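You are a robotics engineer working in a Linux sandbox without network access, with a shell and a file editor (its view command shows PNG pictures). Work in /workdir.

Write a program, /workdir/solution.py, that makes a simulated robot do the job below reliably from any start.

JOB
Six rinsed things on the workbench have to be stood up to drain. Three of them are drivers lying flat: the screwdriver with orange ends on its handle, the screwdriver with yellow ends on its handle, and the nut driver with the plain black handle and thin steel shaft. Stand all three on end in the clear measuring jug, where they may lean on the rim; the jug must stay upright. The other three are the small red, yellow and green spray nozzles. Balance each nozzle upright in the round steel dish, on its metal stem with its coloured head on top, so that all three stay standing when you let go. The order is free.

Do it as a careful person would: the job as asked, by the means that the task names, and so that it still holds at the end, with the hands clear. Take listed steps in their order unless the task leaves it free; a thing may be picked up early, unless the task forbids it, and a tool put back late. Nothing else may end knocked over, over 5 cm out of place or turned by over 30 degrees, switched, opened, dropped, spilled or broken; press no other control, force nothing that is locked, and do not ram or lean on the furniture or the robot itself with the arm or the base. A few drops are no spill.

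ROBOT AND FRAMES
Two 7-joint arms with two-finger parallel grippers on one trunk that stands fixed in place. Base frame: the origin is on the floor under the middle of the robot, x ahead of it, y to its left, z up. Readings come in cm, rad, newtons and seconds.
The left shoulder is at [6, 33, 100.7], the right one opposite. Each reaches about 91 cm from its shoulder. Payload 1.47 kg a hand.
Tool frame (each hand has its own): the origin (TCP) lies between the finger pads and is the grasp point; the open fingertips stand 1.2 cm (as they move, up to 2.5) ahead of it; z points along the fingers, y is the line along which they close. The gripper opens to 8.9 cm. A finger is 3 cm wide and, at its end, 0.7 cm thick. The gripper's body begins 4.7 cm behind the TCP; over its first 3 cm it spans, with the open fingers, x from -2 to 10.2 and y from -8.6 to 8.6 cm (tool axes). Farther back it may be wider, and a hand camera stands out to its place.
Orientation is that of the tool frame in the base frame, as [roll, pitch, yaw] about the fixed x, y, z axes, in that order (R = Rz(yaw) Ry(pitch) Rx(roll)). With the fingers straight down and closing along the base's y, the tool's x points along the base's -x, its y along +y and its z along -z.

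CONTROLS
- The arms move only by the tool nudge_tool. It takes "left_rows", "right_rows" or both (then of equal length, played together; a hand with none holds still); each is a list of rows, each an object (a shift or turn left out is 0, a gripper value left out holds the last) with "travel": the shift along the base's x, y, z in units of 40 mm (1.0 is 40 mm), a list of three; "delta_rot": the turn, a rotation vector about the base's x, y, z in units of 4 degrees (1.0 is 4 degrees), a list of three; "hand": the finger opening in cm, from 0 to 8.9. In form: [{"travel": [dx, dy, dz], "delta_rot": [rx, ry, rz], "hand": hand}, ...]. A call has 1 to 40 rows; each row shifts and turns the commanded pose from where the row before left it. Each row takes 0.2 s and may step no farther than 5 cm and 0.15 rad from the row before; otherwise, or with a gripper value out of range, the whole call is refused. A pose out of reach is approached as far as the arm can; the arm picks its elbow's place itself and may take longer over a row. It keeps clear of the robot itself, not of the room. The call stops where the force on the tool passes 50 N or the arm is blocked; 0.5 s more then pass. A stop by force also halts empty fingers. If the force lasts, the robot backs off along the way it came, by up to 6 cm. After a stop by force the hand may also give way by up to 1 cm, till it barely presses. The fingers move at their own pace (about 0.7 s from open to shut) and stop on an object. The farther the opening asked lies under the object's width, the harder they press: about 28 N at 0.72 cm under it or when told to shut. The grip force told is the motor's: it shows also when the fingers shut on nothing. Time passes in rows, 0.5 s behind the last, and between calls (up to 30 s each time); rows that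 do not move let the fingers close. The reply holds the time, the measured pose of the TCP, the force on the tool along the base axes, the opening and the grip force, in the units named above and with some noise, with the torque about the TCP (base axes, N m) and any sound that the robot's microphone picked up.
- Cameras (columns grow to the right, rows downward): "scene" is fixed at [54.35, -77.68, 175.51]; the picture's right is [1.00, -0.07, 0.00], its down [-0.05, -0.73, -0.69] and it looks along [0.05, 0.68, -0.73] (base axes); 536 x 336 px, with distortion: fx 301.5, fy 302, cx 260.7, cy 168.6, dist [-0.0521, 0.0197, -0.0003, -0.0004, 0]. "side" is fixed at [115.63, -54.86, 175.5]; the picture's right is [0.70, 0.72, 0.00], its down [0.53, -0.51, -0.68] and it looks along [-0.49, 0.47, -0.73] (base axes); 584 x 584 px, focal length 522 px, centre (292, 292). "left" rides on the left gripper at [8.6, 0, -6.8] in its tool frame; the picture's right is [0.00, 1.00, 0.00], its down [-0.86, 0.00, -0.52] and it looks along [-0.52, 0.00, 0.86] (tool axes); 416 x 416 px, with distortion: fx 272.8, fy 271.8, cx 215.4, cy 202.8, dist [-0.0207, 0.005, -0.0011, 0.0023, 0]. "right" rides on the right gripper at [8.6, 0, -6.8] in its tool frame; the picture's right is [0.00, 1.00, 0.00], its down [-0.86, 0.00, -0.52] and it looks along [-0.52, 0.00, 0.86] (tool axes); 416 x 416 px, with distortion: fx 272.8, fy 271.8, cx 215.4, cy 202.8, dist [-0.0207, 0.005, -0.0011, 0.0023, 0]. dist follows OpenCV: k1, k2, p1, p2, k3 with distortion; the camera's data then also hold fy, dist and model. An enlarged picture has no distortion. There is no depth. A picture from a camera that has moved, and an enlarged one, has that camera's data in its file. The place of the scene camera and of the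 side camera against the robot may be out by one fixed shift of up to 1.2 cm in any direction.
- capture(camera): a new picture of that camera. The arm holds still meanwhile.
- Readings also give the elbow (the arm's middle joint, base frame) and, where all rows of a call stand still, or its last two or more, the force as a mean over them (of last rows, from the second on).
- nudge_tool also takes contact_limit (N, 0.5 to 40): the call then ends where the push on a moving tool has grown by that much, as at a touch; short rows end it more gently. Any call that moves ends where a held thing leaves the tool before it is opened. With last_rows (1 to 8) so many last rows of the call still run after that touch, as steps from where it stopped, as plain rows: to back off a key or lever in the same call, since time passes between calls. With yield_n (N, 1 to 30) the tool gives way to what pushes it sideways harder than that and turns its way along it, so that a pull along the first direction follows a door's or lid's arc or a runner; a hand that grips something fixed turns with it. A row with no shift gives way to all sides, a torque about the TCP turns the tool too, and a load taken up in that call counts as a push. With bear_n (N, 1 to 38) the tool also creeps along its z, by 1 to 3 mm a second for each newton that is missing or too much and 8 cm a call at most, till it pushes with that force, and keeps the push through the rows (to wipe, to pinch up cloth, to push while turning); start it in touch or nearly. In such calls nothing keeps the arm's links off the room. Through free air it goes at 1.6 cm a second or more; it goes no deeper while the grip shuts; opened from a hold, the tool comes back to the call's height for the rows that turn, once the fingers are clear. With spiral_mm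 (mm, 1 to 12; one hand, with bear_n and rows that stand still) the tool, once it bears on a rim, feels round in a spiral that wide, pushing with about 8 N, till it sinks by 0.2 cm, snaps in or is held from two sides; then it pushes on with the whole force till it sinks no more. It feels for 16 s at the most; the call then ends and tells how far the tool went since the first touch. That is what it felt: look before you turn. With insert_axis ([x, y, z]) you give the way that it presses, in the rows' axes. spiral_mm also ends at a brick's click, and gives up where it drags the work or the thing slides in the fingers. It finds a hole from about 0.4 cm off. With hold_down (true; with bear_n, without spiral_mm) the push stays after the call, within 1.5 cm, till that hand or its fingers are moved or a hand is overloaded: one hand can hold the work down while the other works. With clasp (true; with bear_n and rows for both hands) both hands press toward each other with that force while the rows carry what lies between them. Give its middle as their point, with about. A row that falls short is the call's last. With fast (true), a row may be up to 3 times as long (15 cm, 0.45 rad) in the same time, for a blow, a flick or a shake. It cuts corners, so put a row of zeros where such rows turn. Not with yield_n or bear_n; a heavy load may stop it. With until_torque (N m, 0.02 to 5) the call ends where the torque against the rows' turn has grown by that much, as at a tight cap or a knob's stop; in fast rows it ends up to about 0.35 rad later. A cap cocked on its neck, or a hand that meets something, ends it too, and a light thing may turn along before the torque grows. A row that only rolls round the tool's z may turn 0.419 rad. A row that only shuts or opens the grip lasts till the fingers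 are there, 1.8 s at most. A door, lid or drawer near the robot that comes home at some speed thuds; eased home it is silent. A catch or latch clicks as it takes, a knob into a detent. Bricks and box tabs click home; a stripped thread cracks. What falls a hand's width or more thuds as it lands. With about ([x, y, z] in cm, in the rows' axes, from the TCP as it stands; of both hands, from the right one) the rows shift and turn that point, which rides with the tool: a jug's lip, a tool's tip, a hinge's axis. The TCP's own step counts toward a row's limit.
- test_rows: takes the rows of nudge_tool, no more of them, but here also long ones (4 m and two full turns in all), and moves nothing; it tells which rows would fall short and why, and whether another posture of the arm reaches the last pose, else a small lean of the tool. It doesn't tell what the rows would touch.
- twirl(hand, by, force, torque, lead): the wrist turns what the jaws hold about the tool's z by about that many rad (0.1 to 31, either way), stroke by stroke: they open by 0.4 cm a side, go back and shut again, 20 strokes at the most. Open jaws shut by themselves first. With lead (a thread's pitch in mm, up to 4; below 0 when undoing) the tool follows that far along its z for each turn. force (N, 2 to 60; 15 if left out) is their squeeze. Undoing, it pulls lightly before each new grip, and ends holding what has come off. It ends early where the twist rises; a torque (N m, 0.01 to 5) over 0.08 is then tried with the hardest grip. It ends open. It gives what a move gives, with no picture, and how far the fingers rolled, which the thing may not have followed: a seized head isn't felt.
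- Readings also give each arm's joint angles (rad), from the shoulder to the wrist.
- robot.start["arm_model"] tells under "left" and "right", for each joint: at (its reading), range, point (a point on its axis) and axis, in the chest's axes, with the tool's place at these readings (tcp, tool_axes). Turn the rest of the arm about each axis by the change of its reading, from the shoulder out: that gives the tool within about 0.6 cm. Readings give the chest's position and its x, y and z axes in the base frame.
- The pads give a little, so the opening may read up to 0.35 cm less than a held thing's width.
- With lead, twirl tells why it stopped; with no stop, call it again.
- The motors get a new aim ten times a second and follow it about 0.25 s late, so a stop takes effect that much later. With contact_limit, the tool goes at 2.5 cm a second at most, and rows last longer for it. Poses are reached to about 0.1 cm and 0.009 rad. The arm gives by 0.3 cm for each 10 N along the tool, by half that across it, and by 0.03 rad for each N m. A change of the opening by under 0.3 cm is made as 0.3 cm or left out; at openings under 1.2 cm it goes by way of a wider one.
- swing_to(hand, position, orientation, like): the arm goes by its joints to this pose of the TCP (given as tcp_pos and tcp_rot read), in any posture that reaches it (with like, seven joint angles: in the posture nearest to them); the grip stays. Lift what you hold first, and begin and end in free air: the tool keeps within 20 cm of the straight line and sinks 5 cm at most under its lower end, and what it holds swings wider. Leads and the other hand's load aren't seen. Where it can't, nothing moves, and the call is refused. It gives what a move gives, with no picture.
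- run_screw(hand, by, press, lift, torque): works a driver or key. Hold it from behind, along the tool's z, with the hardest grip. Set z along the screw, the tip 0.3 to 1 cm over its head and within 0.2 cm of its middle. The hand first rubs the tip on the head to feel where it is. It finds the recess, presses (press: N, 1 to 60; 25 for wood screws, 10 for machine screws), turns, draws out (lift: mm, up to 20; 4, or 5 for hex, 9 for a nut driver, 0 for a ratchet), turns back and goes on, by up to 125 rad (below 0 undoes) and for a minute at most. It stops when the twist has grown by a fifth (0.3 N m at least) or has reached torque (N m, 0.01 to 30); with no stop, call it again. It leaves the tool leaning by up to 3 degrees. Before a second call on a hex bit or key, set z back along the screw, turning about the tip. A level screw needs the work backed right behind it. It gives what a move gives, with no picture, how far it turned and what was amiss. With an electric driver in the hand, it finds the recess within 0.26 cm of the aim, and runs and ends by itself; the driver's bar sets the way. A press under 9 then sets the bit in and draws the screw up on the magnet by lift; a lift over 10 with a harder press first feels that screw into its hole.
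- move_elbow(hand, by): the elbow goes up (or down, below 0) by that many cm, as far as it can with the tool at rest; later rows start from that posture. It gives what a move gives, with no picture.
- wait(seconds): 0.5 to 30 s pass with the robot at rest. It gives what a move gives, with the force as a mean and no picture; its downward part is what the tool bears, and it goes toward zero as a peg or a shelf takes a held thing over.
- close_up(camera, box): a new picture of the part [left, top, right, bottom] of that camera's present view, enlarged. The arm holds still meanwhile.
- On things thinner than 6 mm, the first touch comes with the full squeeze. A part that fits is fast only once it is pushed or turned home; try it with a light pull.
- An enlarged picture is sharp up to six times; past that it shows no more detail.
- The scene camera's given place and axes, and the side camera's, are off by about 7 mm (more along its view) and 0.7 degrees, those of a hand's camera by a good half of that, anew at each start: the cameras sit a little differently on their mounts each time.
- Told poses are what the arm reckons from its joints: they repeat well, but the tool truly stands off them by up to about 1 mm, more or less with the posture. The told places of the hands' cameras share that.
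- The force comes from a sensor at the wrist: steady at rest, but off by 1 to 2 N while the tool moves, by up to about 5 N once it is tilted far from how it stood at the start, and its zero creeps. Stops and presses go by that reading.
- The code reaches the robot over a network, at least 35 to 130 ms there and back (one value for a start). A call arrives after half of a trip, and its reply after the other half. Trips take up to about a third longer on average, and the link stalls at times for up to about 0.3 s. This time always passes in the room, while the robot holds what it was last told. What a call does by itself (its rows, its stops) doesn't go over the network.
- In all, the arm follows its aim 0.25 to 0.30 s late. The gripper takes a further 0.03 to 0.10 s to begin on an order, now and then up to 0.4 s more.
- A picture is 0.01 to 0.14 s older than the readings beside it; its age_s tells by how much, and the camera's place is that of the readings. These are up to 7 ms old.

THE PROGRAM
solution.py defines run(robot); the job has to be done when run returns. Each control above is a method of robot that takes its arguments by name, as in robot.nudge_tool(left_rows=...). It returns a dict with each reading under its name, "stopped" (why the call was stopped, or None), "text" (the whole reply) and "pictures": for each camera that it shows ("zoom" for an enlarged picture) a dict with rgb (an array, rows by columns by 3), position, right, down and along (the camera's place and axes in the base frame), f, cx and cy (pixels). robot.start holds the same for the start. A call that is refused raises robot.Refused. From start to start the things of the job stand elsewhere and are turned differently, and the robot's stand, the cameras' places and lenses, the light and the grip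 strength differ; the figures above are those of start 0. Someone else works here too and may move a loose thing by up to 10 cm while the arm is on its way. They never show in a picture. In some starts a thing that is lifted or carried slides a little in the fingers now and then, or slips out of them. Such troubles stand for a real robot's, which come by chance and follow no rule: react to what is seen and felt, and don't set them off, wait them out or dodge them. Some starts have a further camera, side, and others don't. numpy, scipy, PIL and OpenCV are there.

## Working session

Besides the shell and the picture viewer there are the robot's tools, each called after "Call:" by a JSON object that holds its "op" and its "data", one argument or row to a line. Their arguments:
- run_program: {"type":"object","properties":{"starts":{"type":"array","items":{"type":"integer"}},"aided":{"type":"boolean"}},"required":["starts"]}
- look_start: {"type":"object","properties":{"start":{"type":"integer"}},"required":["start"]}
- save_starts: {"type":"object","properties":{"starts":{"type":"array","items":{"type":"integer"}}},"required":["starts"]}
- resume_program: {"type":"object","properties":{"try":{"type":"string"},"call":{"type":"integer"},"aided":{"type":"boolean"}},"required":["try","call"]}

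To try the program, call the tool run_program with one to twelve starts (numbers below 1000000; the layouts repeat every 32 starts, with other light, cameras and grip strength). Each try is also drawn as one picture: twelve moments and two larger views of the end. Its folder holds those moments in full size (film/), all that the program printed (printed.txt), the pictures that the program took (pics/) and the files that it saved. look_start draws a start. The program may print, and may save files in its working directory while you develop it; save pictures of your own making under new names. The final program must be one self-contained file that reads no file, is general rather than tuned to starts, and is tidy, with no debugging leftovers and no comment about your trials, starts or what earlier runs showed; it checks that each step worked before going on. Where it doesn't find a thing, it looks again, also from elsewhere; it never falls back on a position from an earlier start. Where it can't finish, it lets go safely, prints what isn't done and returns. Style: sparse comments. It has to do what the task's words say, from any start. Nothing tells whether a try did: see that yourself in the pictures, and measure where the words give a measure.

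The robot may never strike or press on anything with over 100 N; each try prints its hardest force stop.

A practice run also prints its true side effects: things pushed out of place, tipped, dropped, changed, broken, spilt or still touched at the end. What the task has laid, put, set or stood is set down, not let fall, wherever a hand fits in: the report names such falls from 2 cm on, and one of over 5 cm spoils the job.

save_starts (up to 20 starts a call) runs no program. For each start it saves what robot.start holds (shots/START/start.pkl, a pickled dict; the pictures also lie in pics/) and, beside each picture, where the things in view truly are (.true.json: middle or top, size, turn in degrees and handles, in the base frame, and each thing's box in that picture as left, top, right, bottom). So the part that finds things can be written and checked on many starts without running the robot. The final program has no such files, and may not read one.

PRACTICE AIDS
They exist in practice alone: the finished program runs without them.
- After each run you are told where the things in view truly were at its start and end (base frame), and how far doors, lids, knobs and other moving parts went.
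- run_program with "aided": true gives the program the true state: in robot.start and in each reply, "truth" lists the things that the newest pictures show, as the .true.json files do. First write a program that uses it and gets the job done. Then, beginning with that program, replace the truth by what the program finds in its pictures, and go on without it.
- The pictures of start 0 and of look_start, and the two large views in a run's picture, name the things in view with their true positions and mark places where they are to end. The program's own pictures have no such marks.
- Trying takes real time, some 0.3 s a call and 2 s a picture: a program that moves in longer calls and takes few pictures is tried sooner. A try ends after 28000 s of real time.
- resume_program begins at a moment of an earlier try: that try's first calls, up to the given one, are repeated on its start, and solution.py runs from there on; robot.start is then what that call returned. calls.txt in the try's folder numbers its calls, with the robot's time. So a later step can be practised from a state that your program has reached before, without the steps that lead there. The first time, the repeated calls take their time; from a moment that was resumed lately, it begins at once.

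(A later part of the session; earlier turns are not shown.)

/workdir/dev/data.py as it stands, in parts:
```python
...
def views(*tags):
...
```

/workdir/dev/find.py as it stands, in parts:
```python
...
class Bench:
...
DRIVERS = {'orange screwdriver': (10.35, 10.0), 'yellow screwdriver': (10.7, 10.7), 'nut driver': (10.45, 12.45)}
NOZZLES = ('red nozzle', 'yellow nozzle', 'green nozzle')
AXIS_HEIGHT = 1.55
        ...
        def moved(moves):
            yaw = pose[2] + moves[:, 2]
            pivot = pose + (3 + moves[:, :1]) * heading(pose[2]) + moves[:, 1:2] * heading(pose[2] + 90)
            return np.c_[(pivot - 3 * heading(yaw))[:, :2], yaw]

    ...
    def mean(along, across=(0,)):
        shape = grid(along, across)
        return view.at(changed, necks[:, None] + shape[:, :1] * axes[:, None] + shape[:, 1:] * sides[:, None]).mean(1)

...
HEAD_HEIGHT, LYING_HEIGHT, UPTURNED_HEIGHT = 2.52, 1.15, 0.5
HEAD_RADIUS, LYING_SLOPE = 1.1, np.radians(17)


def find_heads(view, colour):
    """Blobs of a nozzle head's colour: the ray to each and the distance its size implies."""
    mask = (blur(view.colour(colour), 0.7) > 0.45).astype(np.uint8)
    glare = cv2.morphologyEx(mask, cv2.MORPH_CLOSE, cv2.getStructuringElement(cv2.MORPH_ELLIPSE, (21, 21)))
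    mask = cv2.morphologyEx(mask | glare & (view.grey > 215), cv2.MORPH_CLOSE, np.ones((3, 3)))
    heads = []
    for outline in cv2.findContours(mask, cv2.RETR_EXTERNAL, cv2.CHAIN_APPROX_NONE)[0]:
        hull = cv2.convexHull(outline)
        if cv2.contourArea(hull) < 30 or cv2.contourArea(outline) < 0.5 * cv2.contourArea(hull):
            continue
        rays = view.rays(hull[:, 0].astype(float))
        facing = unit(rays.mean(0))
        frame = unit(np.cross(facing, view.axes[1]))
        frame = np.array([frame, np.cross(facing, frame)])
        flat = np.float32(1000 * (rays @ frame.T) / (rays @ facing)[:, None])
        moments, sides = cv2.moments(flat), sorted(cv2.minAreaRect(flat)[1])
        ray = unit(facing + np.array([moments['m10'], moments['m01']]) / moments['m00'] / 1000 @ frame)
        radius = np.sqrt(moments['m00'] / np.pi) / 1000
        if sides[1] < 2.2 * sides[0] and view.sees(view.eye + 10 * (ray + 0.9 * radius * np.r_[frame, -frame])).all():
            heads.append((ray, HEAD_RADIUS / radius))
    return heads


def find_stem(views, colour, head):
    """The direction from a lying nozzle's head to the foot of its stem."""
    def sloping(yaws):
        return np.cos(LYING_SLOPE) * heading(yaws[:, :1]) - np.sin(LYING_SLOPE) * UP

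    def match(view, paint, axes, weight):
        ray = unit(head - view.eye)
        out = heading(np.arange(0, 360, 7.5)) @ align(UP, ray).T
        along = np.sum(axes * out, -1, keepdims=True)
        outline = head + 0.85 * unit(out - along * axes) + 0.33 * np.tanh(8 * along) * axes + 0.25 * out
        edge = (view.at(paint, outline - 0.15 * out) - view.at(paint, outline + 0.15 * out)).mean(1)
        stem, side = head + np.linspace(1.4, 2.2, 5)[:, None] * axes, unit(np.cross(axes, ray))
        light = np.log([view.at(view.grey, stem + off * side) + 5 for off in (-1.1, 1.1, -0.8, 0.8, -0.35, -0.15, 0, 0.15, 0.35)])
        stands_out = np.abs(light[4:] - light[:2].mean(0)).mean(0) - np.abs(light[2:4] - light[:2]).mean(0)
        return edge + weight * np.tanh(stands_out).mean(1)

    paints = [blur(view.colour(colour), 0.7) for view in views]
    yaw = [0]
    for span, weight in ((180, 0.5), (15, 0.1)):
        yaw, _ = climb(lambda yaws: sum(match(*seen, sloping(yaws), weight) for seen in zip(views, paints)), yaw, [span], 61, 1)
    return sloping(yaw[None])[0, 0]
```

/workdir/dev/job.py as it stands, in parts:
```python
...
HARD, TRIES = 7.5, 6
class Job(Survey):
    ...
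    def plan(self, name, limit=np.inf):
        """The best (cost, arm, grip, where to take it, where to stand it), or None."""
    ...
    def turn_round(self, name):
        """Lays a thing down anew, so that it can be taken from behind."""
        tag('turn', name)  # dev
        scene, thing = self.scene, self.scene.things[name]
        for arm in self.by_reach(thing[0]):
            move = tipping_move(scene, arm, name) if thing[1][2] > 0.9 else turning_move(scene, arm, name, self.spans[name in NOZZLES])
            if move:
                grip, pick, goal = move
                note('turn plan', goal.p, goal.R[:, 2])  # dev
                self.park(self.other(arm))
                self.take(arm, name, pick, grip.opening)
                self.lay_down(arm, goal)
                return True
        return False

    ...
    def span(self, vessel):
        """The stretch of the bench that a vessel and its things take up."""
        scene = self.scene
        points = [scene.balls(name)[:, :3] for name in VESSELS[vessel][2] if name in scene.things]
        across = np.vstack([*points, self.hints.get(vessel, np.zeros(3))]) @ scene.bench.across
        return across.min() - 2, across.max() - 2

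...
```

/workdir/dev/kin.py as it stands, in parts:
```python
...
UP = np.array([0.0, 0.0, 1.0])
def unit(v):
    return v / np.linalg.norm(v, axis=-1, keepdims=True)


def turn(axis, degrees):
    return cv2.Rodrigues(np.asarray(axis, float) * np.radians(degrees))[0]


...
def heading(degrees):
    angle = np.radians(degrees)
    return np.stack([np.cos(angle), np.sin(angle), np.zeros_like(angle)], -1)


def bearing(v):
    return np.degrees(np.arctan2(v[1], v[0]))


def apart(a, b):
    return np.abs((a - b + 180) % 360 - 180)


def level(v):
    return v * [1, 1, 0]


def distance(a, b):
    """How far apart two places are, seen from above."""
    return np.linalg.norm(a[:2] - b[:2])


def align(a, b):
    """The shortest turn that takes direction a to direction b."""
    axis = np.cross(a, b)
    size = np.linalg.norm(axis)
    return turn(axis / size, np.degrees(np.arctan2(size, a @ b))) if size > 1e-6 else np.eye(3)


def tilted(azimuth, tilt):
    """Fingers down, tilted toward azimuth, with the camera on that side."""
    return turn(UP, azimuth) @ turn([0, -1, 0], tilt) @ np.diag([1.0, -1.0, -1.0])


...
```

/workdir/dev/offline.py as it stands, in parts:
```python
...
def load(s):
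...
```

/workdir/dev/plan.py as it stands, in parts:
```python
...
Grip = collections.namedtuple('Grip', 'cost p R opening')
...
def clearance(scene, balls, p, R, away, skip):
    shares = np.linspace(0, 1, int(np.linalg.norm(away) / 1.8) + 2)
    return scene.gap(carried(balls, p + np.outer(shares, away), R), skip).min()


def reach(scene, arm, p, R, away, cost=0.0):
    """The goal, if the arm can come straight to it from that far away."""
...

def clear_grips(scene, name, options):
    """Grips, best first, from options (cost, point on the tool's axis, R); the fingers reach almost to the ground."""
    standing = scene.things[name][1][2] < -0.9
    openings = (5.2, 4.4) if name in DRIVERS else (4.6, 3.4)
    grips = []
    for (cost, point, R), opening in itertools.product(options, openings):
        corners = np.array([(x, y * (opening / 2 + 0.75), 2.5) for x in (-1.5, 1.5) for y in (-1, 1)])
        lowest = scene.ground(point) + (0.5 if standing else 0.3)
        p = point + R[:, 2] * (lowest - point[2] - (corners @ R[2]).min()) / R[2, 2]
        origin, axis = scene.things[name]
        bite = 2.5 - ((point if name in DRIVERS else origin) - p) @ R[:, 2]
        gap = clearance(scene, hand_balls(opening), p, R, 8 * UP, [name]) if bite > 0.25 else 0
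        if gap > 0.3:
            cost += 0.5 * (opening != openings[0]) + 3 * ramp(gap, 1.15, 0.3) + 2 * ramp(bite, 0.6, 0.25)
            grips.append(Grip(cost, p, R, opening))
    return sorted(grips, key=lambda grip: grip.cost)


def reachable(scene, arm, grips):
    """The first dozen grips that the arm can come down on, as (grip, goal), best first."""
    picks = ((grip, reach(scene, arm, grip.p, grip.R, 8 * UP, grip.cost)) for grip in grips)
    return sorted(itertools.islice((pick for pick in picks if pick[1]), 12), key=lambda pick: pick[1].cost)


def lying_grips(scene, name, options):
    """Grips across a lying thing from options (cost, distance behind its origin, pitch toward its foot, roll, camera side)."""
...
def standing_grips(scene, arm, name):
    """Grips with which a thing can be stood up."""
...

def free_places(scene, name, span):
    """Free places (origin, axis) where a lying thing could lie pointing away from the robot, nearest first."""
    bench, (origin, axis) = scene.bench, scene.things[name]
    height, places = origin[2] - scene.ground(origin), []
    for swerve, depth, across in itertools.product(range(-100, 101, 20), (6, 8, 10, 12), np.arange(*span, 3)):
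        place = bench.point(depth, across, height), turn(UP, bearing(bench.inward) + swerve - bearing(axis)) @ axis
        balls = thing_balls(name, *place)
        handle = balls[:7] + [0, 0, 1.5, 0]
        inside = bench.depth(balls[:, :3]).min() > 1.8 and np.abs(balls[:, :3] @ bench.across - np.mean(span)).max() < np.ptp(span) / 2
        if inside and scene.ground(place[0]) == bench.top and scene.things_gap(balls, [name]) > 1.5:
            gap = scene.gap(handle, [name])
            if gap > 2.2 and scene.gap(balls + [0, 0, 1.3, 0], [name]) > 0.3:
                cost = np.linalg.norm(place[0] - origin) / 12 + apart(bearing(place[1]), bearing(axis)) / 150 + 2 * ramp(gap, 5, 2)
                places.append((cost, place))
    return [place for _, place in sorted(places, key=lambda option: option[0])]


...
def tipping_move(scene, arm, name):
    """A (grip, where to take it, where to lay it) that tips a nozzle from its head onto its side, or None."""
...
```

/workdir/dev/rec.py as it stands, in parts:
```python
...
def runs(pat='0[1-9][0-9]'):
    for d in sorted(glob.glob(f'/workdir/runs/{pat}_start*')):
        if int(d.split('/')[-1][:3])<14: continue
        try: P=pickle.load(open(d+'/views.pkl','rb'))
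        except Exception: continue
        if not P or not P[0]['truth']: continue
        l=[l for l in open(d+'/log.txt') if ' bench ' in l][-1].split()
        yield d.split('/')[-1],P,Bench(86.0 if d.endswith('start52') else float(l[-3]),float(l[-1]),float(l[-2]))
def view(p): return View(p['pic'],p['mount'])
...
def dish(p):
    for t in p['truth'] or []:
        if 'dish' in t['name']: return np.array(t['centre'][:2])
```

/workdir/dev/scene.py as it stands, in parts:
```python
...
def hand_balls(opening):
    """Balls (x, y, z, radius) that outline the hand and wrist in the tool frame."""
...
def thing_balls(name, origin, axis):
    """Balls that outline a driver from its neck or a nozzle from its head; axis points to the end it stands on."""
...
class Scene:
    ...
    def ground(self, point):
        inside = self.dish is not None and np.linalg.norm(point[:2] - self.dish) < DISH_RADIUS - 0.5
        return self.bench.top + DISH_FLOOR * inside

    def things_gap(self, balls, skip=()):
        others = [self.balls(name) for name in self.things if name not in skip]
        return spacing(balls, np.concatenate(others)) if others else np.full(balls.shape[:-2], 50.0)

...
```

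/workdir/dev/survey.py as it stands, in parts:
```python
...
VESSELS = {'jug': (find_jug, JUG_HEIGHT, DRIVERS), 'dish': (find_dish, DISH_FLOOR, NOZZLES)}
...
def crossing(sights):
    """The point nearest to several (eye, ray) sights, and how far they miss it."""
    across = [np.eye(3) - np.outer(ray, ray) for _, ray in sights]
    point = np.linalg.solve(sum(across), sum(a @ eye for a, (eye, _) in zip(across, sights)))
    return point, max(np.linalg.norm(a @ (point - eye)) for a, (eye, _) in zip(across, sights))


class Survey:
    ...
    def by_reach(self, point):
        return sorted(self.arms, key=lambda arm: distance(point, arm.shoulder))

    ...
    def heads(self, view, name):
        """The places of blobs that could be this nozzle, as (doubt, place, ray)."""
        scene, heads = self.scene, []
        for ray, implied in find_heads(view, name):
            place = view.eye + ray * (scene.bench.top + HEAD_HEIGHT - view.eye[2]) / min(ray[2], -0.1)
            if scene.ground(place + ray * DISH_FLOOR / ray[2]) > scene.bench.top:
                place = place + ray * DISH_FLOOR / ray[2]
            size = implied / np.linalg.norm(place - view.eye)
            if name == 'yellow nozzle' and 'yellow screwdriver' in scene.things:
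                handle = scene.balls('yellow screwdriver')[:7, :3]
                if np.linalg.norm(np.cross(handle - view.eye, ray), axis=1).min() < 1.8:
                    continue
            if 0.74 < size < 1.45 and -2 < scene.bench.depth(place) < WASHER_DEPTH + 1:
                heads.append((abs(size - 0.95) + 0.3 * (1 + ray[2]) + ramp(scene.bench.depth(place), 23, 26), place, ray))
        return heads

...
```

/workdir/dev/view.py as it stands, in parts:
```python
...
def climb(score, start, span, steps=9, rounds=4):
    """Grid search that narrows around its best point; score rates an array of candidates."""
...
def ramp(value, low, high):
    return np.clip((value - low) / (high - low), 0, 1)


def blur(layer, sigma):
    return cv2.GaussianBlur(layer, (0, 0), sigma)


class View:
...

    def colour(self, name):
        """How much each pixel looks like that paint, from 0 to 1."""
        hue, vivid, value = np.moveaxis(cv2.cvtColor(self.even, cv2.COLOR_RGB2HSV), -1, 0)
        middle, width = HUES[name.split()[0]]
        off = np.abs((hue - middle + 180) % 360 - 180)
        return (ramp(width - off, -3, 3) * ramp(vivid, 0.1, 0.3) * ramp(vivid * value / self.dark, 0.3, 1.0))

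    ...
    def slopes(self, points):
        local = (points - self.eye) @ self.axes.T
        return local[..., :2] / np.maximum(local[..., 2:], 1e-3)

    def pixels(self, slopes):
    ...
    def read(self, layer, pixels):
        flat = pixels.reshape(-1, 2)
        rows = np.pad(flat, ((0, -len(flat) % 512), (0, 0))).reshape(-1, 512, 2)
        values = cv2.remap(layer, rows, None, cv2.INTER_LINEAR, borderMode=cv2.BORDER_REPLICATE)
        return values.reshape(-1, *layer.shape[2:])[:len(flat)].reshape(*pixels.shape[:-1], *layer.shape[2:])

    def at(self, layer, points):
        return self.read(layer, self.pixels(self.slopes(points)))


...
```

View /tmp/a.png

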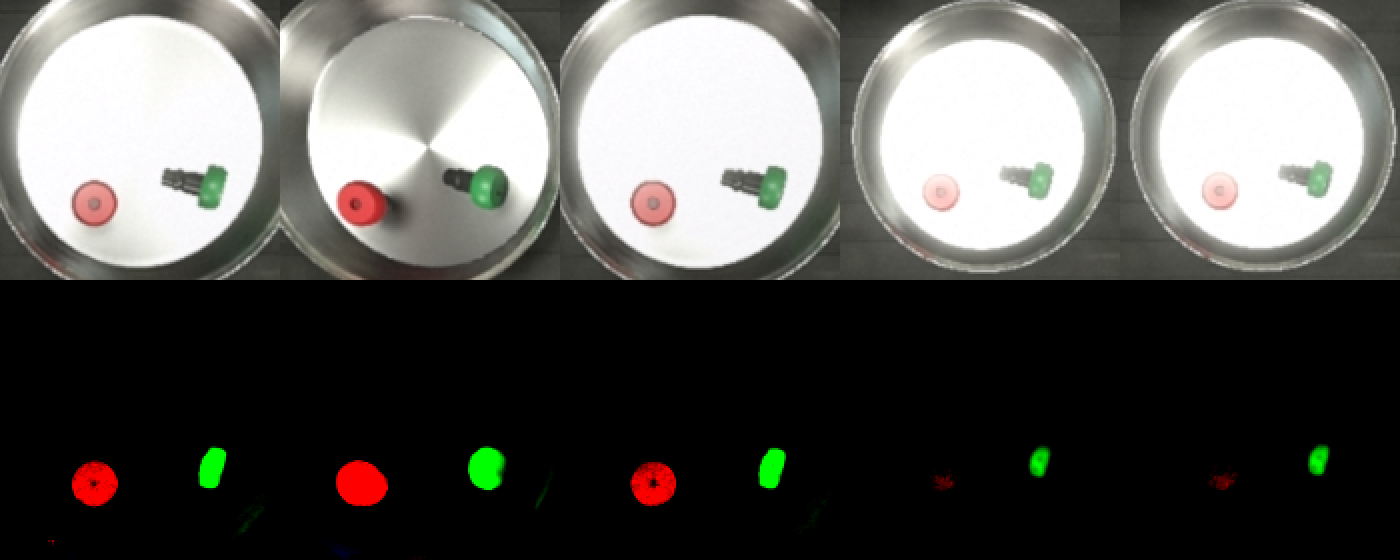

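```bash
cd /workdir; cat > /tmp/t_slope.py <<'EOF'
import sys; sys.path.insert(0,'/workdir/dev')
from rec import *
from survey import crossing
def pairs(pat):
  for name,P,bench in runs(pat):
    seen=set()
    for i in range(len(P)-1):
        a,b=P[i],P[i+1]
        if not a['tag'].startswith(('locate','inspect')) or a['tag']!=b['tag']: continue
        ea,eb=np.array(a['pic']['position']),np.array(b['pic']['position'])
        if not(12<distance(ea,eb)<20 and ea[2]<119 and eb[2]<119): continue
        V=None
        for t in b['truth']:
            if t['name']!='spray nozzle' or not 60<t['tilt']<100: continue
            c=np.array(t['centre'])
            key=(tuple(c.round(0)),tuple(ea.round(-0)//3))
            if distance(c,(ea+eb)/2)>6 or key in seen: continue
            seen.add(key)
            V=V or [view(a),view(b)]
            for col in NOZZLES:
                H=[[r for r,_ in find_heads(v,col) if np.linalg.norm(np.cross(c-v.eye,r))<1.6] for v in V]
                if all(H):
                    head,miss=crossing([(v.eye,h[0]) for v,h in zip(V,H)])
                    yield name,i,V,col,head,miss,t
def fit(views,colour,head,R=0.85,T=0.33,G=0.25):
    def sloping(c): 
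        s=np.radians(c[:,1:2,None]); return np.cos(s)*heading(c[:,:1])-np.sin(s)*UP
    def match(view, paint, axes, weight):
        ray = unit(head - view.eye)
        out = heading(np.arange(0, 360, 7.5)) @ align(UP, ray).T
        along = np.sum(axes * out, -1, keepdims=True)
        outline = head + R * unit(out - along * axes) + T * np.tanh(8 * along) * axes + G * out
        edge = (view.at(paint, outline - 0.15 * out) - view.at(paint, outline + 0.15 * out)).mean(1)
        stem, side = head + np.linspace(1.4, 2.2, 5)[:, None] * axes, unit(np.cross(axes, ray))
        light = np.log([view.at(view.grey, stem + off * side) + 5 for off in (-1.1, 1.1, -0.8, 0.8, -0.35, -0.15, 0, 0.15, 0.35)])
        stands_out = np.abs(light[4:] - light[:2].mean(0)).mean(0) - np.abs(light[2:4] - light[:2]).mean(0)
        return edge + weight * np.tanh(stands_out).mean(1)
    paints=[blur(v.colour(colour),0.7) for v in views]
    yaw=bearing(find_stem(views,colour,head))
    c,_=climb(lambda c:sum(match(*s,sloping(c),0.2) for s in zip(views,paints)),[yaw,10],[10,20],21,2)
    return c
if __name__=='__main__':
  for name,i,V,col,head,miss,t in pairs('01[5-9]'):
    c=np.array(t['centre'])
    print(name,i,col[:1],'z %.2f miss %.2f'%(head[2],miss),'true slope',90-t['tilt'],'yaw %.0f'%bearing(c-head),fit(V,col,head),fit(V,col,head,0.8,0.22,0.25),fit(V,col,head,0.7,0.15,0.35))
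EOF
python /tmp/t_slope.py
```

```text
015_start66 54 g z 87.15 miss 0.04 true slope 17 yaw 78 [81.33 16.83] [81.92 31.67] [81.75 32.5 ]
015_start66 57 g z 87.14 miss 0.01 true slope 17 yaw 79 [80.17 16.  ] [82.83 31.67] [79.83 32.5 ]
015_start74 49 y z 87.10 miss 0.03 true slope 17 yaw -177 [174.5  24. ] [175.75  32.5 ] [165.5  32.5]
015_start74 59 y z 87.05 miss 0.03 true slope 17 yaw -178 [175.33  25.17] [176.5  32.5] [176.25  32.5 ]
015_start86 53 r z 87.16 miss 0.03 true slope 17 yaw 97 [93.08 20.83] [91.08 32.5 ] [90.92 32.5 ]
015_start86 56 r z 87.10 miss 0.02 true slope 17 yaw 97 [92.58 20.  ] [93.  32.5] [93.83 32.5 ]
015_start86 90 r z 87.14 miss 0.01 true slope 17 yaw 99 [93.08 20.83] [91.08 31.67] [90.5 32.5]
016_start33 16 r z 87.11 miss 0.01 true slope 0 yaw 16 [17.42  2.  ] [17.58 12.83] [17.   14.83]
016_start33 21 r z 88.81 miss 0.04 true slope 17 yaw -123 [-124.     10.83] [-124.      6.83] [-124.      5.17]
016_start33 24 r z 88.74 miss 0.03 true slope 17 yaw -124 [-122.    6.] [-123.      7.17] [-123.    8.]
016_start33 27 r z 88.82 miss 0.04 true slope 17 yaw -123 [-124.5    6. ] [-122.08    4.  ] [-122.33    5.17]
016_start33 30 r z 87.25 miss 0.03 true slope 17 yaw -104 [-92.58  18.  ] [-94.   32.5] [-93.58  32.5 ]
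016_start33 51 y z 87.19 miss 0.03 true slope 17 yaw -47 [-35.  24.] [-34.58  32.5 ] [-34.17  32.5 ]
016_start33 65 g z 88.72 miss 0.02 true slope 17 yaw 4 [12.5 10. ] [11.5  21.17] [11.92 22.83]
016_start33 87 g z 88.67 miss 0.02 true slope 17 yaw 3 [12.92 12.  ] [12.08 22.  ] [12.5  23.17]
016_start34 16 r z 87.10 miss 0.01 true slope 17 yaw -71 [-72.42  18.  ] [-72.42  31.67] [-72.   32.5]
016_start34 56 g z 88.54 miss 0.00 true slope 16 yaw -53 [-58.33  11.17] [-57.92  20.  ] [-57.5  20. ]
016_start34 58 g z 88.59 miss 0.04 true slope 16 yaw -53 [-57.92   6.83] [-57.5   12.83] [-57.5   12.33]
016_start36 16 r z 87.12 miss 0.01 true slope 17 yaw -11 [-8.42 19.17] [-8.58 32.5 ] [-8.75 32.5 ]
016_start36 19 r z 87.10 miss 0.01 true slope 17 yaw -4 [-1.08 20.  ] [-1.5 32.5] [-2.33 32.5 ]
016_start36 59 g z 88.98 miss 0.01 true slope 17 yaw 63 [75.08 14.83] [75.5  15.17] [75.5  17.17]
016_start36 61 g z 88.81 miss 0.01 true slope 17 yaw 61 [75.08  8.  ] [75.5  11.17] [75.5 16. ]
016_start36 68 g z 88.90 miss 0.02 true slope 17 yaw 60 [77.    8.83] [76.42 10.  ] [76. 12.]
016_start39 16 r z 87.16 miss 0.02 true slope 17 yaw -30 [-37.08  18.  ] [-35.92  31.67] [-36.92  32.5 ]
016_start39 19 r z 87.08 miss 0.01 true slope 17 yaw -30 [-38.42  19.17] [-36.58  32.5 ] [-36.58  32.5 ]
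016_start39 55 g z 88.60 miss 0.02 true slope 17 yaw 64 [66.08 10.  ] [65.33 22.83] [64.92 24.  ]
016_start39 59 g z 89.12 miss 0.01 true slope 17 yaw -71 [-73.25  10.5 ] [-75.5    3.17] [-76.08   2.83]
016_start39 62 g z 87.22 miss 0.01 true slope 17 yaw -80 [-81.5   17.17] [-80.5  32.5] [-80.5  32.5]
016_start39 121 r z 87.17 miss 0.01 true slope 17 yaw -73 [-72.33  17.5 ] [-71.92  32.5 ] [-71.92  32.5 ]
```

```bash
cd /workdir; cat > /tmp/t_h2.py <<'EOF'
import sys; sys.path.insert(0,'/workdir/dev')
from rec import *
rows=[]
for r,i,d in ((39,59,(70.5,-14,88.5)),(39,60,(70.5,-14,88.5)),(36,59,(70.7,-16.6,88.5)),(36,60,(70.7,-16.6,88.5)),(33,27,(59.7,-13.6,88.5)),(33,28,(59.7,-13.6,88.5))):
    P=pickle.load(open(f'/workdir/runs/016_start{r}/views.pkl','rb'))
    p=P[i]; v=view(p); d=np.array(d)
    x,y=v.pixels(v.slopes(d)).astype(int); h=28
    def crop(a): return cv2.resize(np.pad(a,((h,h),(h,h),(0,0)))[y:y+2*h,x:x+2*h],(280,280),interpolation=cv2.INTER_NEAREST)
    m=np.dstack([v.colour('red'),v.colour('green'),v.colour('yellow')])*255
    rows.append(np.vstack([crop(v.rgb),crop(m)])); print(i,v.eye,v.dark)
    if i==60 and r==39: print(v.even[y,x-12:x+12:2].round().T)
    if i==59 and r==39: print(v.even[y,x-12:x+12:2].round().T)
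cv2.imwrite('/tmp/a.png',np.uint8(np.hstack(rows)[...,::-1]))
EOF
python /tmp/t_h2.py
```

```text
59 [ 69.85  -6.4  116.69] 39.58794
[[ 56.  51.  41.  88. 115.  77.  59.  62.  35.  52.  67.  79.]
 [ 70.  72.  77. 148. 178. 153. 149. 141.  63.  53.  69.  79.]
 [ 57.  53.  47. 100. 131.  93.  80.  79.  40.  52.  67.  77.]]
60 [ 69.92 -20.54 116.71] 38.094677
[[ 77.  59.  85.  94.  65.  69.  61.  72.  73.  75.  56.  56.]
 [118. 128. 150. 161. 135. 127.  73.  76.  76.  77.  55.  58.]
 [ 84.  76.  97. 111.  81.  84.  63.  74.  75.  77.  54.  56.]]
59 [ 72.66  -6.27 116.2 ] 37.849083
60 [ 72.71 -20.2  116.24] 36.144604
27 [ 60.17  -6.38 113.97] 34.006115
28 [ 60.25 -20.39 113.89] 32.6606
```

View /tmp/a.png

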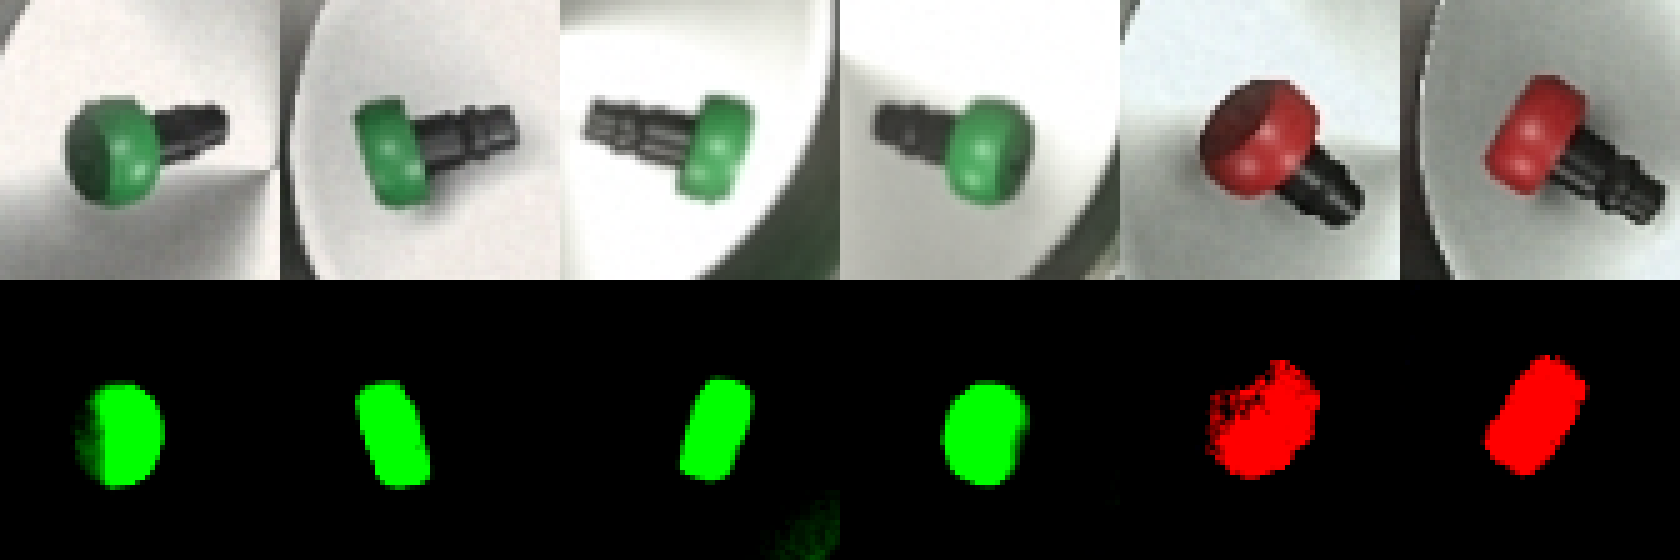

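```bash
cd /workdir/dev; python - <<'EOF'
def sub(path, a, b):
    s = open(path).read()
    assert s.count(a) == 1, (path, a)
    open(path, 'w').write(s.replace(a, b))
sub('view.py', '''    def colour(self, name):
        """How much each pixel looks like that paint, from 0 to 1."""''', '''    def colour(self, name, lit=1.0):
        """How much each pixel looks like that paint, from 0 to 1; a lower lit takes in shaded parts."""''')
sub('view.py', '''        return (ramp(width - off, -3, 3) * ramp(vivid, 0.1, 0.3) * ramp(vivid * value / self.dark, 0.3, 1.0))''',
 '''        return ramp(width - off, -3, 3) * ramp(vivid, 0.1, 0.3) * ramp(vivid * value / self.dark, 0.3 * lit, lit)''')
sub('find.py', '''    mask = (blur(view.colour(colour), 0.7) > 0.45).astype(np.uint8)
''', '''    bright, shaded = (np.uint8(blur(view.colour(colour, lit), 0.7) > 0.45) for lit in (1.0, SHADE[0]))
    mask = shaded & cv2.dilate(bright, np.ones((11, 11)))
''')
sub('find.py', 'def find_heads(', 'SHADE=[0.4]\ndef find_heads(')
EOF
cat > /tmp/t_z.py <<'EOF'
import sys; sys.path.insert(0,'/workdir/dev')
from rec import *
import find, collections
from survey import crossing
S=collections.defaultdict(list)
for name,P,bench in runs():
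    seen=set()
    for i in range(len(P)-1):
        a,b=P[i],P[i+1]
        ea,eb=np.array(a['pic']['position']),np.array(b['pic']['position'])
        if a['hand']!=b['hand'] or not(12<distance(ea,eb)<16 and 112<ea[2]<119 and abs(eb[2]-ea[2])<0.5): continue
        V=None; d=dish(b)
        for t in b['truth']:
            if t['name']!='spray nozzle': continue
            c=np.array(t['centre'])
            key=(tuple(c.round(0)),tuple(ea.round(-0)//3))
            if distance(c,(ea+eb)/2)>6 or key in seen: continue
            seen.add(key)
            V=V or [view(a),view(b)]
            ind=bool(d is not None and distance(c,d)<7); tilt=int(round(t['tilt']/10)*10)
            z={0:2.52,70:1.15,80:1.15,90:1.06,180:0.55}[tilt]+86+1.4*ind
            for lit in (1.0,0.6,0.4,0.25):
                find.SHADE[0]=lit; got=None
                for col in NOZZLES:
                    H=[[(r,k/np.linalg.norm(c-v.eye)) for r,k in find_heads(v,col) if np.linalg.norm(np.cross(c-v.eye,r))<1.6] for v in V]
                    if all(H):
                        head,miss=crossing([(v.eye,h[0][0]) for v,h in zip(V,H)]); got=(head[2]-z,miss,H[0][0][1],H[1][0][1])
                S[(tilt,ind,lit)].append(got or (9,9,9,9))
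for k,s in sorted(S.items()):
    s=np.array(s); ok=s[:,0]<9; s=s[ok]
    print(k,len(s),'miss',(~ok).sum(),'dz',np.percentile(s[:,0],[0,50,100]),'sd %.2f'%s[:,0].std(),'gap %.2f'%s[:,1].max(),'size',np.percentile(s[:,2:],[0,50,100]))
EOF
python /tmp/t_z.py
```

```text
(0, False, 0.25) 44 miss 0 dz [-0.36 -0.08  0.07] sd 0.09 gap 0.05 size [0.78 0.87 0.96]
(0, False, 0.4) 44 miss 0 dz [-0.36 -0.07  0.08] sd 0.09 gap 0.05 size [0.8  0.88 0.96]
(0, False, 0.6) 44 miss 0 dz [-0.36 -0.06  0.08] sd 0.09 gap 0.05 size [0.81 0.9  0.96]
(0, False, 1.0) 44 miss 0 dz [-0.35 -0.03  0.05] sd 0.09 gap 0.05 size [0.84 0.93 0.98]
(0, True, 0.25) 42 miss 0 dz [-0.49 -0.08  0.13] sd 0.13 gap 0.08 size [0.88 0.98 1.13]
(0, True, 0.4) 42 miss 0 dz [-0.47 -0.08  0.1 ] sd 0.12 gap 0.09 size [0.88 0.98 1.13]
(0, True, 0.6) 42 miss 0 dz [-0.45 -0.06  0.1 ] sd 0.12 gap 0.08 size [0.88 0.98 1.13]
(0, True, 1.0) 42 miss 0 dz [-0.37 -0.04  0.11] sd 0.11 gap 0.08 size [0.89 0.99 1.13]
(70, False, 0.25) 16 miss 0 dz [-0.17 -0.05  0.07] sd 0.06 gap 0.04 size [0.91 1.05 1.26]
(70, False, 0.4) 16 miss 0 dz [-0.15 -0.03  0.09] sd 0.06 gap 0.04 size [0.93 1.06 1.26]
(70, False, 0.6) 16 miss 0 dz [-0.11 -0.01  0.09] sd 0.06 gap 0.04 size [0.95 1.06 1.26]
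(70, False, 1.0) 16 miss 0 dz [-0.1  -0.01  0.1 ] sd 0.05 gap 0.04 size [1.   1.07 1.29]
(70, True, 0.25) 14 miss 0 dz [-0.39  0.18  0.34] sd 0.18 gap 0.15 size [1.06 1.15 1.41]
(70, True, 0.4) 14 miss 0 dz [-0.1   0.17  0.35] sd 0.13 gap 0.04 size [1.08 1.19 1.41]
(70, True, 0.6) 14 miss 0 dz [-0.08  0.17  0.35] sd 0.13 gap 0.05 size [1.09 1.2  1.41]
(70, True, 1.0) 14 miss 0 dz [-0.01  0.19  0.57] sd 0.15 gap 0.05 size [1.11 1.28 1.44]
(90, False, 0.25) 1 miss 0 dz [0.06 0.06 0.06] sd 0.00 gap 0.02 size [1.22 1.25 1.27]
(90, False, 0.4) 1 miss 0 dz [0.06 0.06 0.06] sd 0.00 gap 0.01 size [1.23 1.25 1.27]
(90, False, 0.6) 1 miss 0 dz [0.06 0.06 0.06] sd 0.00 gap 0.01 size [1.23 1.25 1.27]
(90, False, 1.0) 1 miss 0 dz [0.05 0.05 0.05] sd 0.00 gap 0.01 size [1.24 1.26 1.27]
(180, False, 0.25) 6 miss 0 dz [-0.11 -0.06 -0.  ] sd 0.04 gap 0.03 size [0.87 0.89 0.9 ]
(180, False, 0.4) 6 miss 0 dz [-0.09 -0.04  0.02] sd 0.04 gap 0.04 size [0.89 0.9  0.92]
(180, False, 0.6) 6 miss 0 dz [-0.1  -0.03  0.01] sd 0.03 gap 0.03 size [0.9  0.93 0.94]
(180, False, 1.0) 6 miss 0 dz [-0.11 -0.05 -0.01] sd 0.03 gap 0.03 size [0.94 0.97 0.99]
```

```bash
cd /workdir/dev; python - <<'EOF'
def sub(path, a, b):
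    s = open(path).read()
    assert s.count(a) == 1, (path, a)
    open(path, 'w').write(s.replace(a, b))
def between(path, a, b, new):
    s = open(path).read()
    i = s.index(a); j = s.index(b, i) if b else len(s)
    open(path, 'w').write(s[:i] + new + s[j:])
sub('find.py', 'SHADE=[0.4]\n', '')
sub('find.py', 'SHADE[0]', '0.55')
sub('find.py', 'HEAD_RADIUS, LYING_SLOPE = 1.1, np.radians(17)', '''# A lying nozzle slopes down to its foot, unless it is balanced level on its head's side.
HEAD_RADIUS, LYING_SLOPE = 1.1, 17''')
between('find.py', 'def find_stem(', None, '''def find_stem(views, colour, head):
    """The direction from a lying nozzle's head to the foot of its stem."""
    def match(view, paint, axes, weight):
        ray = unit(head - view.eye)
        out = heading(np.arange(0, 360, 7.5)) @ align(UP, ray).T
        along = np.sum(axes * out, -1, keepdims=True)
        outline = head + 0.85 * unit(out - along * axes) + 0.33 * np.tanh(8 * along) * axes + 0.25 * out
        edge = (view.at(paint, outline - 0.15 * out) - view.at(paint, outline + 0.15 * out)).mean(1)
        stem, side = head + np.linspace(1.4, 2.2, 5)[:, None] * axes, unit(np.cross(axes, ray))
        light = np.log([view.at(view.grey, stem + off * side) + 5 for off in (-1.1, 1.1, -0.8, 0.8, -0.35, -0.15, 0, 0.15, 0.35)])
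        stands_out = np.abs(light[4:] - light[:2].mean(0)).mean(0) - np.abs(light[2:4] - light[:2]).mean(0)
        return edge + weight * np.tanh(stands_out).mean(1)

    def both(angles, weight):
        return sum(match(*seen, sloping(angles[:, :1], angles[:, 1:]), weight) for seen in zip(views, paints))

    paints = [blur(view.colour(colour, 0.55), 0.7) for view in views]
    angles, _ = climb(lambda angles: both(angles, 0.5), [0, 12], [180, 5], 41, 1)
    (yaw, slope), _ = climb(lambda angles: both(angles, 0.15), angles, [15, 20], 21, 2)
    find_stem.slope = slope  # dev
    return sloping(yaw, LYING_SLOPE * (slope > 8))
''')
sub('kin.py', 'def bearing(v):', '''def sloping(yaw, slope):
    slope = np.radians(slope)[..., None]
    return np.cos(slope) * heading(yaw) - np.sin(slope) * UP


def bearing(v):''')
sub('survey.py', '0.74 < size < 1.45', '0.7 < size < 1.7')

between('plan.py', 'def clear_grips(', 'def reachable(', '''def clear_grips(scene, name, options):
    """Grips, best first, from options (cost, point on the tool's axis, R); the fingers reach almost to the ground."""
    (origin, axis), balls, grips = scene.things[name], scene.balls(name), []
    lowest = scene.ground(origin) + (0.5 if axis[2] < -0.9 else 1.3 if axis[2] > 0.9 else 0.3)
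    for cost, point, R in options:
        openings = 5.2, 4.4
        if name in NOZZLES:
            sides = (balls[:, :3] - point) @ R[:, 1] + [balls[:, 3], -balls[:, 3]]
            point, openings = point + R[:, 1] * (sides.min() + sides.max()) / 2, np.ptp(sides) + [2.2, 1.0, 0.4]
        for rank, opening in enumerate(openings):
            corners = np.array([(x, y * (opening / 2 + 0.75), 2.5) for x in (-1.5, 1.5) for y in (-1, 1)])
            p = point + R[:, 2] * (lowest - point[2] - (corners @ R[2]).min()) / R[2, 2]
            bite = 2.5 - ((point if name in DRIVERS or axis[2] > 0.9 else origin) - p) @ R[:, 2]
            gap = clearance(scene, hand_balls(opening), p, R, 8 * UP, [name]) if bite > 0.25 else 0
            if gap > (0.3 if name in DRIVERS else 0.12):
                grips.append(Grip(cost + 0.5 * rank ** 2 + 3 * ramp(gap, 1.15, 0.3) + 2 * ramp(bite, 0.6, 0.25), p, R, opening))
    return sorted(grips, key=lambda grip: grip.cost)


''')
between('plan.py', 'def free_places(', None, '''def loose_grips(scene, arm, name):
    """Any grips with which a thing can be moved."""
    origin, axis = scene.things[name]
    if axis[2] < -0.9:
        return standing_grips(scene, arm, name)
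    if axis[2] > 0.9:
        natural = bearing(origin - arm.shoulder)
        return clear_grips(scene, name, [(abs(swerve) / 60 + (tilt < 45), origin + 2.8 * UP, tilted(natural + swerve, tilt))
                                         for swerve in range(-180, 180, 15) for tilt in (50, 40, 0)])
    if name in DRIVERS:
        return lying_grips(scene, name, [(abs(pitch) / 15 + (behind < 2), behind, pitch, roll, side)
                                         for behind in (DRIVERS[name][0] - 6.3, 1.6) for pitch in (0, -10, 10, -20, 20, -30, 30)
                                         for roll in (0, -9, 9, -17, 17) for side in (1, -1) if side * pitch > -25])
    poses = []
    for skew, shift, tilt in itertools.product(range(-175, 180, 15), (0, -0.9, 0.9), (8, -8, 20)):
        R, off = tilted(bearing(axis) + skew, tilt), min(abs(skew), 180 - abs(skew))
        poses.append((np.interp(off, [10, 25, 65, 85], [0, 1.5, 3, 1.5]) + abs(shift) + abs(tilt) / 20, origin + shift * R[:, 0], R))
    return clear_grips(scene, name, poses)


def free_places(scene, name, span):
    """Free places (origin, axis, yaw) where a thing could rest, pointing away from the robot, nearest first."""
    bench, (origin, axis), places = scene.bench, scene.things[name], []
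    height, slope = (AXIS_HEIGHT, 0) if name in DRIVERS else (HEAD_HEIGHT, 90) if axis[2] < -0.9 else (LYING_HEIGHT, LYING_SLOPE)
    for swerve, depth, across in itertools.product(range(-100, 101, 20), (6, 8, 10, 12), np.arange(*span, 3)):
        point, yaw = bench.point(depth, across, height), bearing(bench.inward) + swerve
        balls = thing_balls(name, point, sloping(yaw, slope))
        inside = bench.depth(balls[:, :3]).min() > 1.8 and np.abs(balls[:, :3] @ bench.across - np.mean(span)).max() < np.ptp(span) / 2
        if inside and scene.ground(point) == bench.top and scene.things_gap(balls, [name]) > 1.5:
            gap = scene.gap(balls[:7] + [0, 0, 1.5, 0], [name])
            if gap > 2.2 and scene.gap(balls + [0, 0, 1.3, 0], [name]) > 0.3:
                cost = distance(point, origin) / 12 + apart(yaw, bearing(axis)) / 150 + 2 * ramp(gap, 5, 2)
                places.append((cost, point, sloping(yaw, slope), yaw))
    return [place[1:] for place in sorted(places, key=lambda place: place[0])]


def turning_move(scene, arm, name, span):
    """A (grip, where to take it, where to put it) that leaves a thing easy to stand up, or None."""
    origin, axis = scene.things[name]
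    picks = reachable(scene, arm, loose_grips(scene, arm, name))
    for point, target, yaw in free_places(scene, name, span) if picks else ():
        scene.things[name] = point, target
        easy = any(reach(scene, arm, grip.p + 2 * unit(level(grip.p - arm.shoulder)), grip.R, 8 * UP)
                   for grip in standing_grips(scene, arm, name)[:3] if grip.cost < 1.5)
        scene.things[name] = origin, axis
        for grip, pick in picks if easy else ():
            spin = turn(UP, yaw - bearing(axis if abs(axis[2]) < 0.9 else grip.R[:, 0]))
            if axis[2] > 0.9:
                # A nozzle that rests on its head is tipped as far as the hand can tilt back.
                spin = tilted(yaw, -25) @ grip.R.T if grip.R[2, 0] > 0.5 else spin
            else:
                spin = align(spin @ axis, target) @ spin
            goal = reach(scene, arm, point + spin @ (grip.p - origin), spin @ grip.R, 7 * UP)
            if goal and clearance(scene, hand_balls(grip.opening), goal.p, goal.R, goal.away, [name]) > 0.3:
                return grip, pick, goal
    return None
''')
sub('job.py', '''            move = tipping_move(scene, arm, name) if thing[1][2] > 0.9 else turning_move(scene, arm, name, self.spans[name in NOZZLES])
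''', '''            move = turning_move(scene, arm, name, self.spans[name in NOZZLES])
''')
EOF
cat > /tmp/t_slope2.py <<'EOF'
import sys; sys.path.insert(0,'/tmp')
from t_slope import *
import find
for name,i,V,col,head,miss,t in pairs('01[5-9]'):
    a=find_stem(V,col,head); print(name[-2:],i,col[0],'D' if head[2]>88 else 'B',90-t['tilt'],'%.0f'%find.find_stem.slope,'yaw %.0f %.0f'%(bearing(a),bearing(np.array(t['centre'])-head)),end=' | ')
EOF
python /tmp/t_slope2.py
cat > t_noz.py <<'EOF'
from offline import *
import offline, collections
rng=np.random.default_rng(int(sys.argv[2]) if sys.argv[2:] else 0)
mode=sys.argv[1]; out=collections.Counter()
for k in range(int(sys.argv[3]) if sys.argv[3:] else 32):
    s=k%32; J=load(s); sc=J.scene; J.spans=[J.span(v) for v in VESSELS]
    for d in DRIVERS: sc.things.pop(d)
    names=list(NOZZLES); rng.shuffle(names); name=names[0]
    n=rng.integers(0,3); ph=rng.uniform(0,360)
    for j,o in enumerate(names[1:1+n]):
        sc.things[o]=(np.r_[sc.dish,86+1.4+2.52]+2.8*heading(ph+120*(j+1)),-UP); J.done.add(o)
    while True:
        yaw=rng.uniform(0,360); state=rng.choice(['lie','lev','up'],p=[.6,.15,.25])
        ax=UP if state=='up' else sloping(yaw,17*(state=='lie'))
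        h={'lie':1.15,'lev':1.15,'up':0.5}[state]
        if mode=='dish': o=np.r_[sc.dish,87.4+h]+2.8*heading(ph)+rng.uniform(0,3.5)*heading(rng.uniform(0,360))
        else: o=level(J.scene.things[name][0])+(86+h)*UP+rng.uniform(0,10)*heading(rng.uniform(0,360))
        b=thing_balls(name,o,ax)
        r=np.linalg.norm(b[:,:2]-sc.dish,axis=1)
        if mode=='dish' and (r+b[:,3]).max()>6.6: continue
        if mode!='dish' and ((r-b[:,3]).min()<7 or not 1.5<sc.bench.depth(o)<23.5): continue
        if sc.things_gap(b,[name])>0: break
    sc.things[name]=(o,ax); t0=time.time()
    res='direct' if J.plan(name,HARD) else None
    if not res:
        for a in J.by_reach(o):
            m=turning_move(sc,a,name,J.spans[1])
            if m:
                g=m[0]; res='turn' if state!='up' or g.R[2,0]>0.5 else 'lift'; break
    res=res or ('hard' if J.plan(name) else 'NONE')
    out[str(state),res]+=1
    if res in('NONE','hard'):
        print(s,state,n,res,'r %.1f'%distance(o,sc.dish),'radial %.0f'%apart(yaw,bearing(o-np.r_[sc.dish,0])),'gap %.1f'%sc.things_gap(b,[name]),'depth %.1f'%sc.bench.depth(o),'reach %.0f'%distance(o,J.by_reach(o)[0].shoulder),'grips',len(loose_grips(sc,J.arms[1],name)),'%.0fs'%(time.time()-t0),flush=True)
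print(sorted(out.items()))
EOF
(timeout 550 python t_noz.py bench 0 64 > /tmp/o1 2>&1 &  timeout 550 python t_noz.py dish 0 64 > /tmp/o2 2>&1; wait); echo; cat /tmp/o1 /tmp/o2
```

```text
66 54 g B 17 24 yaw 81 78 | 66 57 g B 17 23 yaw 83 79 | 74 49 y B 17 17 yaw -1 -177 | 74 59 y B 17 33 yaw 176 -177 | 86 53 r B 17 20 yaw 94 97 | 86 56 r B 17 21 yaw 94 98 | 86 90 r B 17 21 yaw 94 99 | 33 16 r B 0 2 yaw 17 16 | 33 21 r D 17 10 yaw -124 -123 | 33 24 r D 17 6 yaw -122 -124 | 33 27 r D 17 6 yaw -125 -124 | 33 30 r B 17 18 yaw -94 -104 | 33 51 y B 17 31 yaw -34 -47 | 33 65 g D 17 13 yaw 12 4 | 33 87 g D 17 15 yaw 12 3 | 34 16 r B 17 19 yaw -72 -71 | 34 56 g D 16 13 yaw -58 -52 | 34 58 g D 16 9 yaw -57 -53 | 36 16 r B 17 22 yaw -8 -11 | 36 19 r B 17 21 yaw -1 -4 | 36 59 g D 17 16 yaw 76 64 | 36 61 g D 17 10 yaw 75 62 | 36 68 g D 17 9 yaw 77 61 | 39 16 r B 17 19 yaw -37 -31 | 39 19 r B 17 20 yaw -37 -30 | 39 55 g D 17 14 yaw 65 65 | 39 59 g D 17 10 yaw -73 -73 | 39 62 g B 17 23 yaw -79 -81 | 39 121 r B 17 21 yaw -72 -73 | 
23 lev 1 NONE r 15.2 radial 128 gap 13.0 depth 21.7 reach 79 grips 249 2s
0 lie 2 NONE r 45.6 radial 142 gap 43.0 depth 19.2 reach 80 grips 465 3s
11 lev 2 NONE r 16.2 radial 63 gap 13.9 depth 21.6 reach 79 grips 283 2s
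30 lev 0 NONE r 24.7 radial 41 gap 14.0 depth 23.2 reach 75 grips 65 7s
[(('lev', 'NONE'), 3), (('lev', 'turn'), 5), (('lie', 'NONE'), 1), (('lie', 'direct'), 27), (('lie', 'turn'), 8), (('up', 'lift'), 1), (('up', 'turn'), 19)]
2 lev 1 NONE r 1.5 radial 88 gap 2.1 depth 18.6 reach 50 grips 247 89s
3 lev 1 NONE r 1.5 radial 166 gap 0.4 depth 8.4 reach 61 grips 174 30s
14 lev 2 NONE r 2.8 radial 109 gap 2.1 depth 18.9 reach 69 grips 177 103s
16 lie 2 NONE r 2.9 radial 43 gap 0.5 depth 15.7 reach 72 grips 5 3s
22 lie 0 NONE r 3.6 radial 62 gap 22.0 depth 22.5 reach 77 grips 27 3s
28 lie 2 NONE r 4.2 radial 3 gap 2.6 depth 24.1 reach 82 grips 5 2s
13 lie 0 NONE r 4.6 radial 150 gap 21.0 depth 21.4 reach 76 grips 6 2s
16 lev 2 NONE r 5.1 radial 149 gap 3.0 depth 13.7 reach 69 grips 0 2s
[(('lev', 'NONE'), 4), (('lev', 'turn'), 2), (('lie', 'NONE'), 4), (('lie', 'direct'), 7), (('lie', 'turn'), 27), (('up', 'lift'), 4), (('up', 'turn'), 16)]
```

```bash
cd /workdir; cat > /tmp/t_c.py <<'EOF'
import sys; sys.path.insert(0,'/tmp')
from t_slope import *
cols=[]
for name,i,V,col,head,miss,t in pairs('01[5-9]'):
    if (name[-2:],i) not in (('74',49),('74',59),('66',54),('86',53),('36',16),('39',16),('33',51)): continue
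    ims=[]
    for v in V:
        x,y=v.pixels(v.slopes(head)).astype(int); h=36
        ims.append(cv2.resize(np.pad(np.clip(v.rgb*2,0,255),((h,h),(h,h),(0,0)))[y:y+2*h,x:x+2*h],(216,216),interpolation=cv2.INTER_NEAREST))
    cols.append(np.vstack(ims))
cv2.imwrite('/tmp/a.png',np.uint8(np.hstack(cols)[...,::-1]))
EOF
python /tmp/t_c.py
```

```text
(no output)
```

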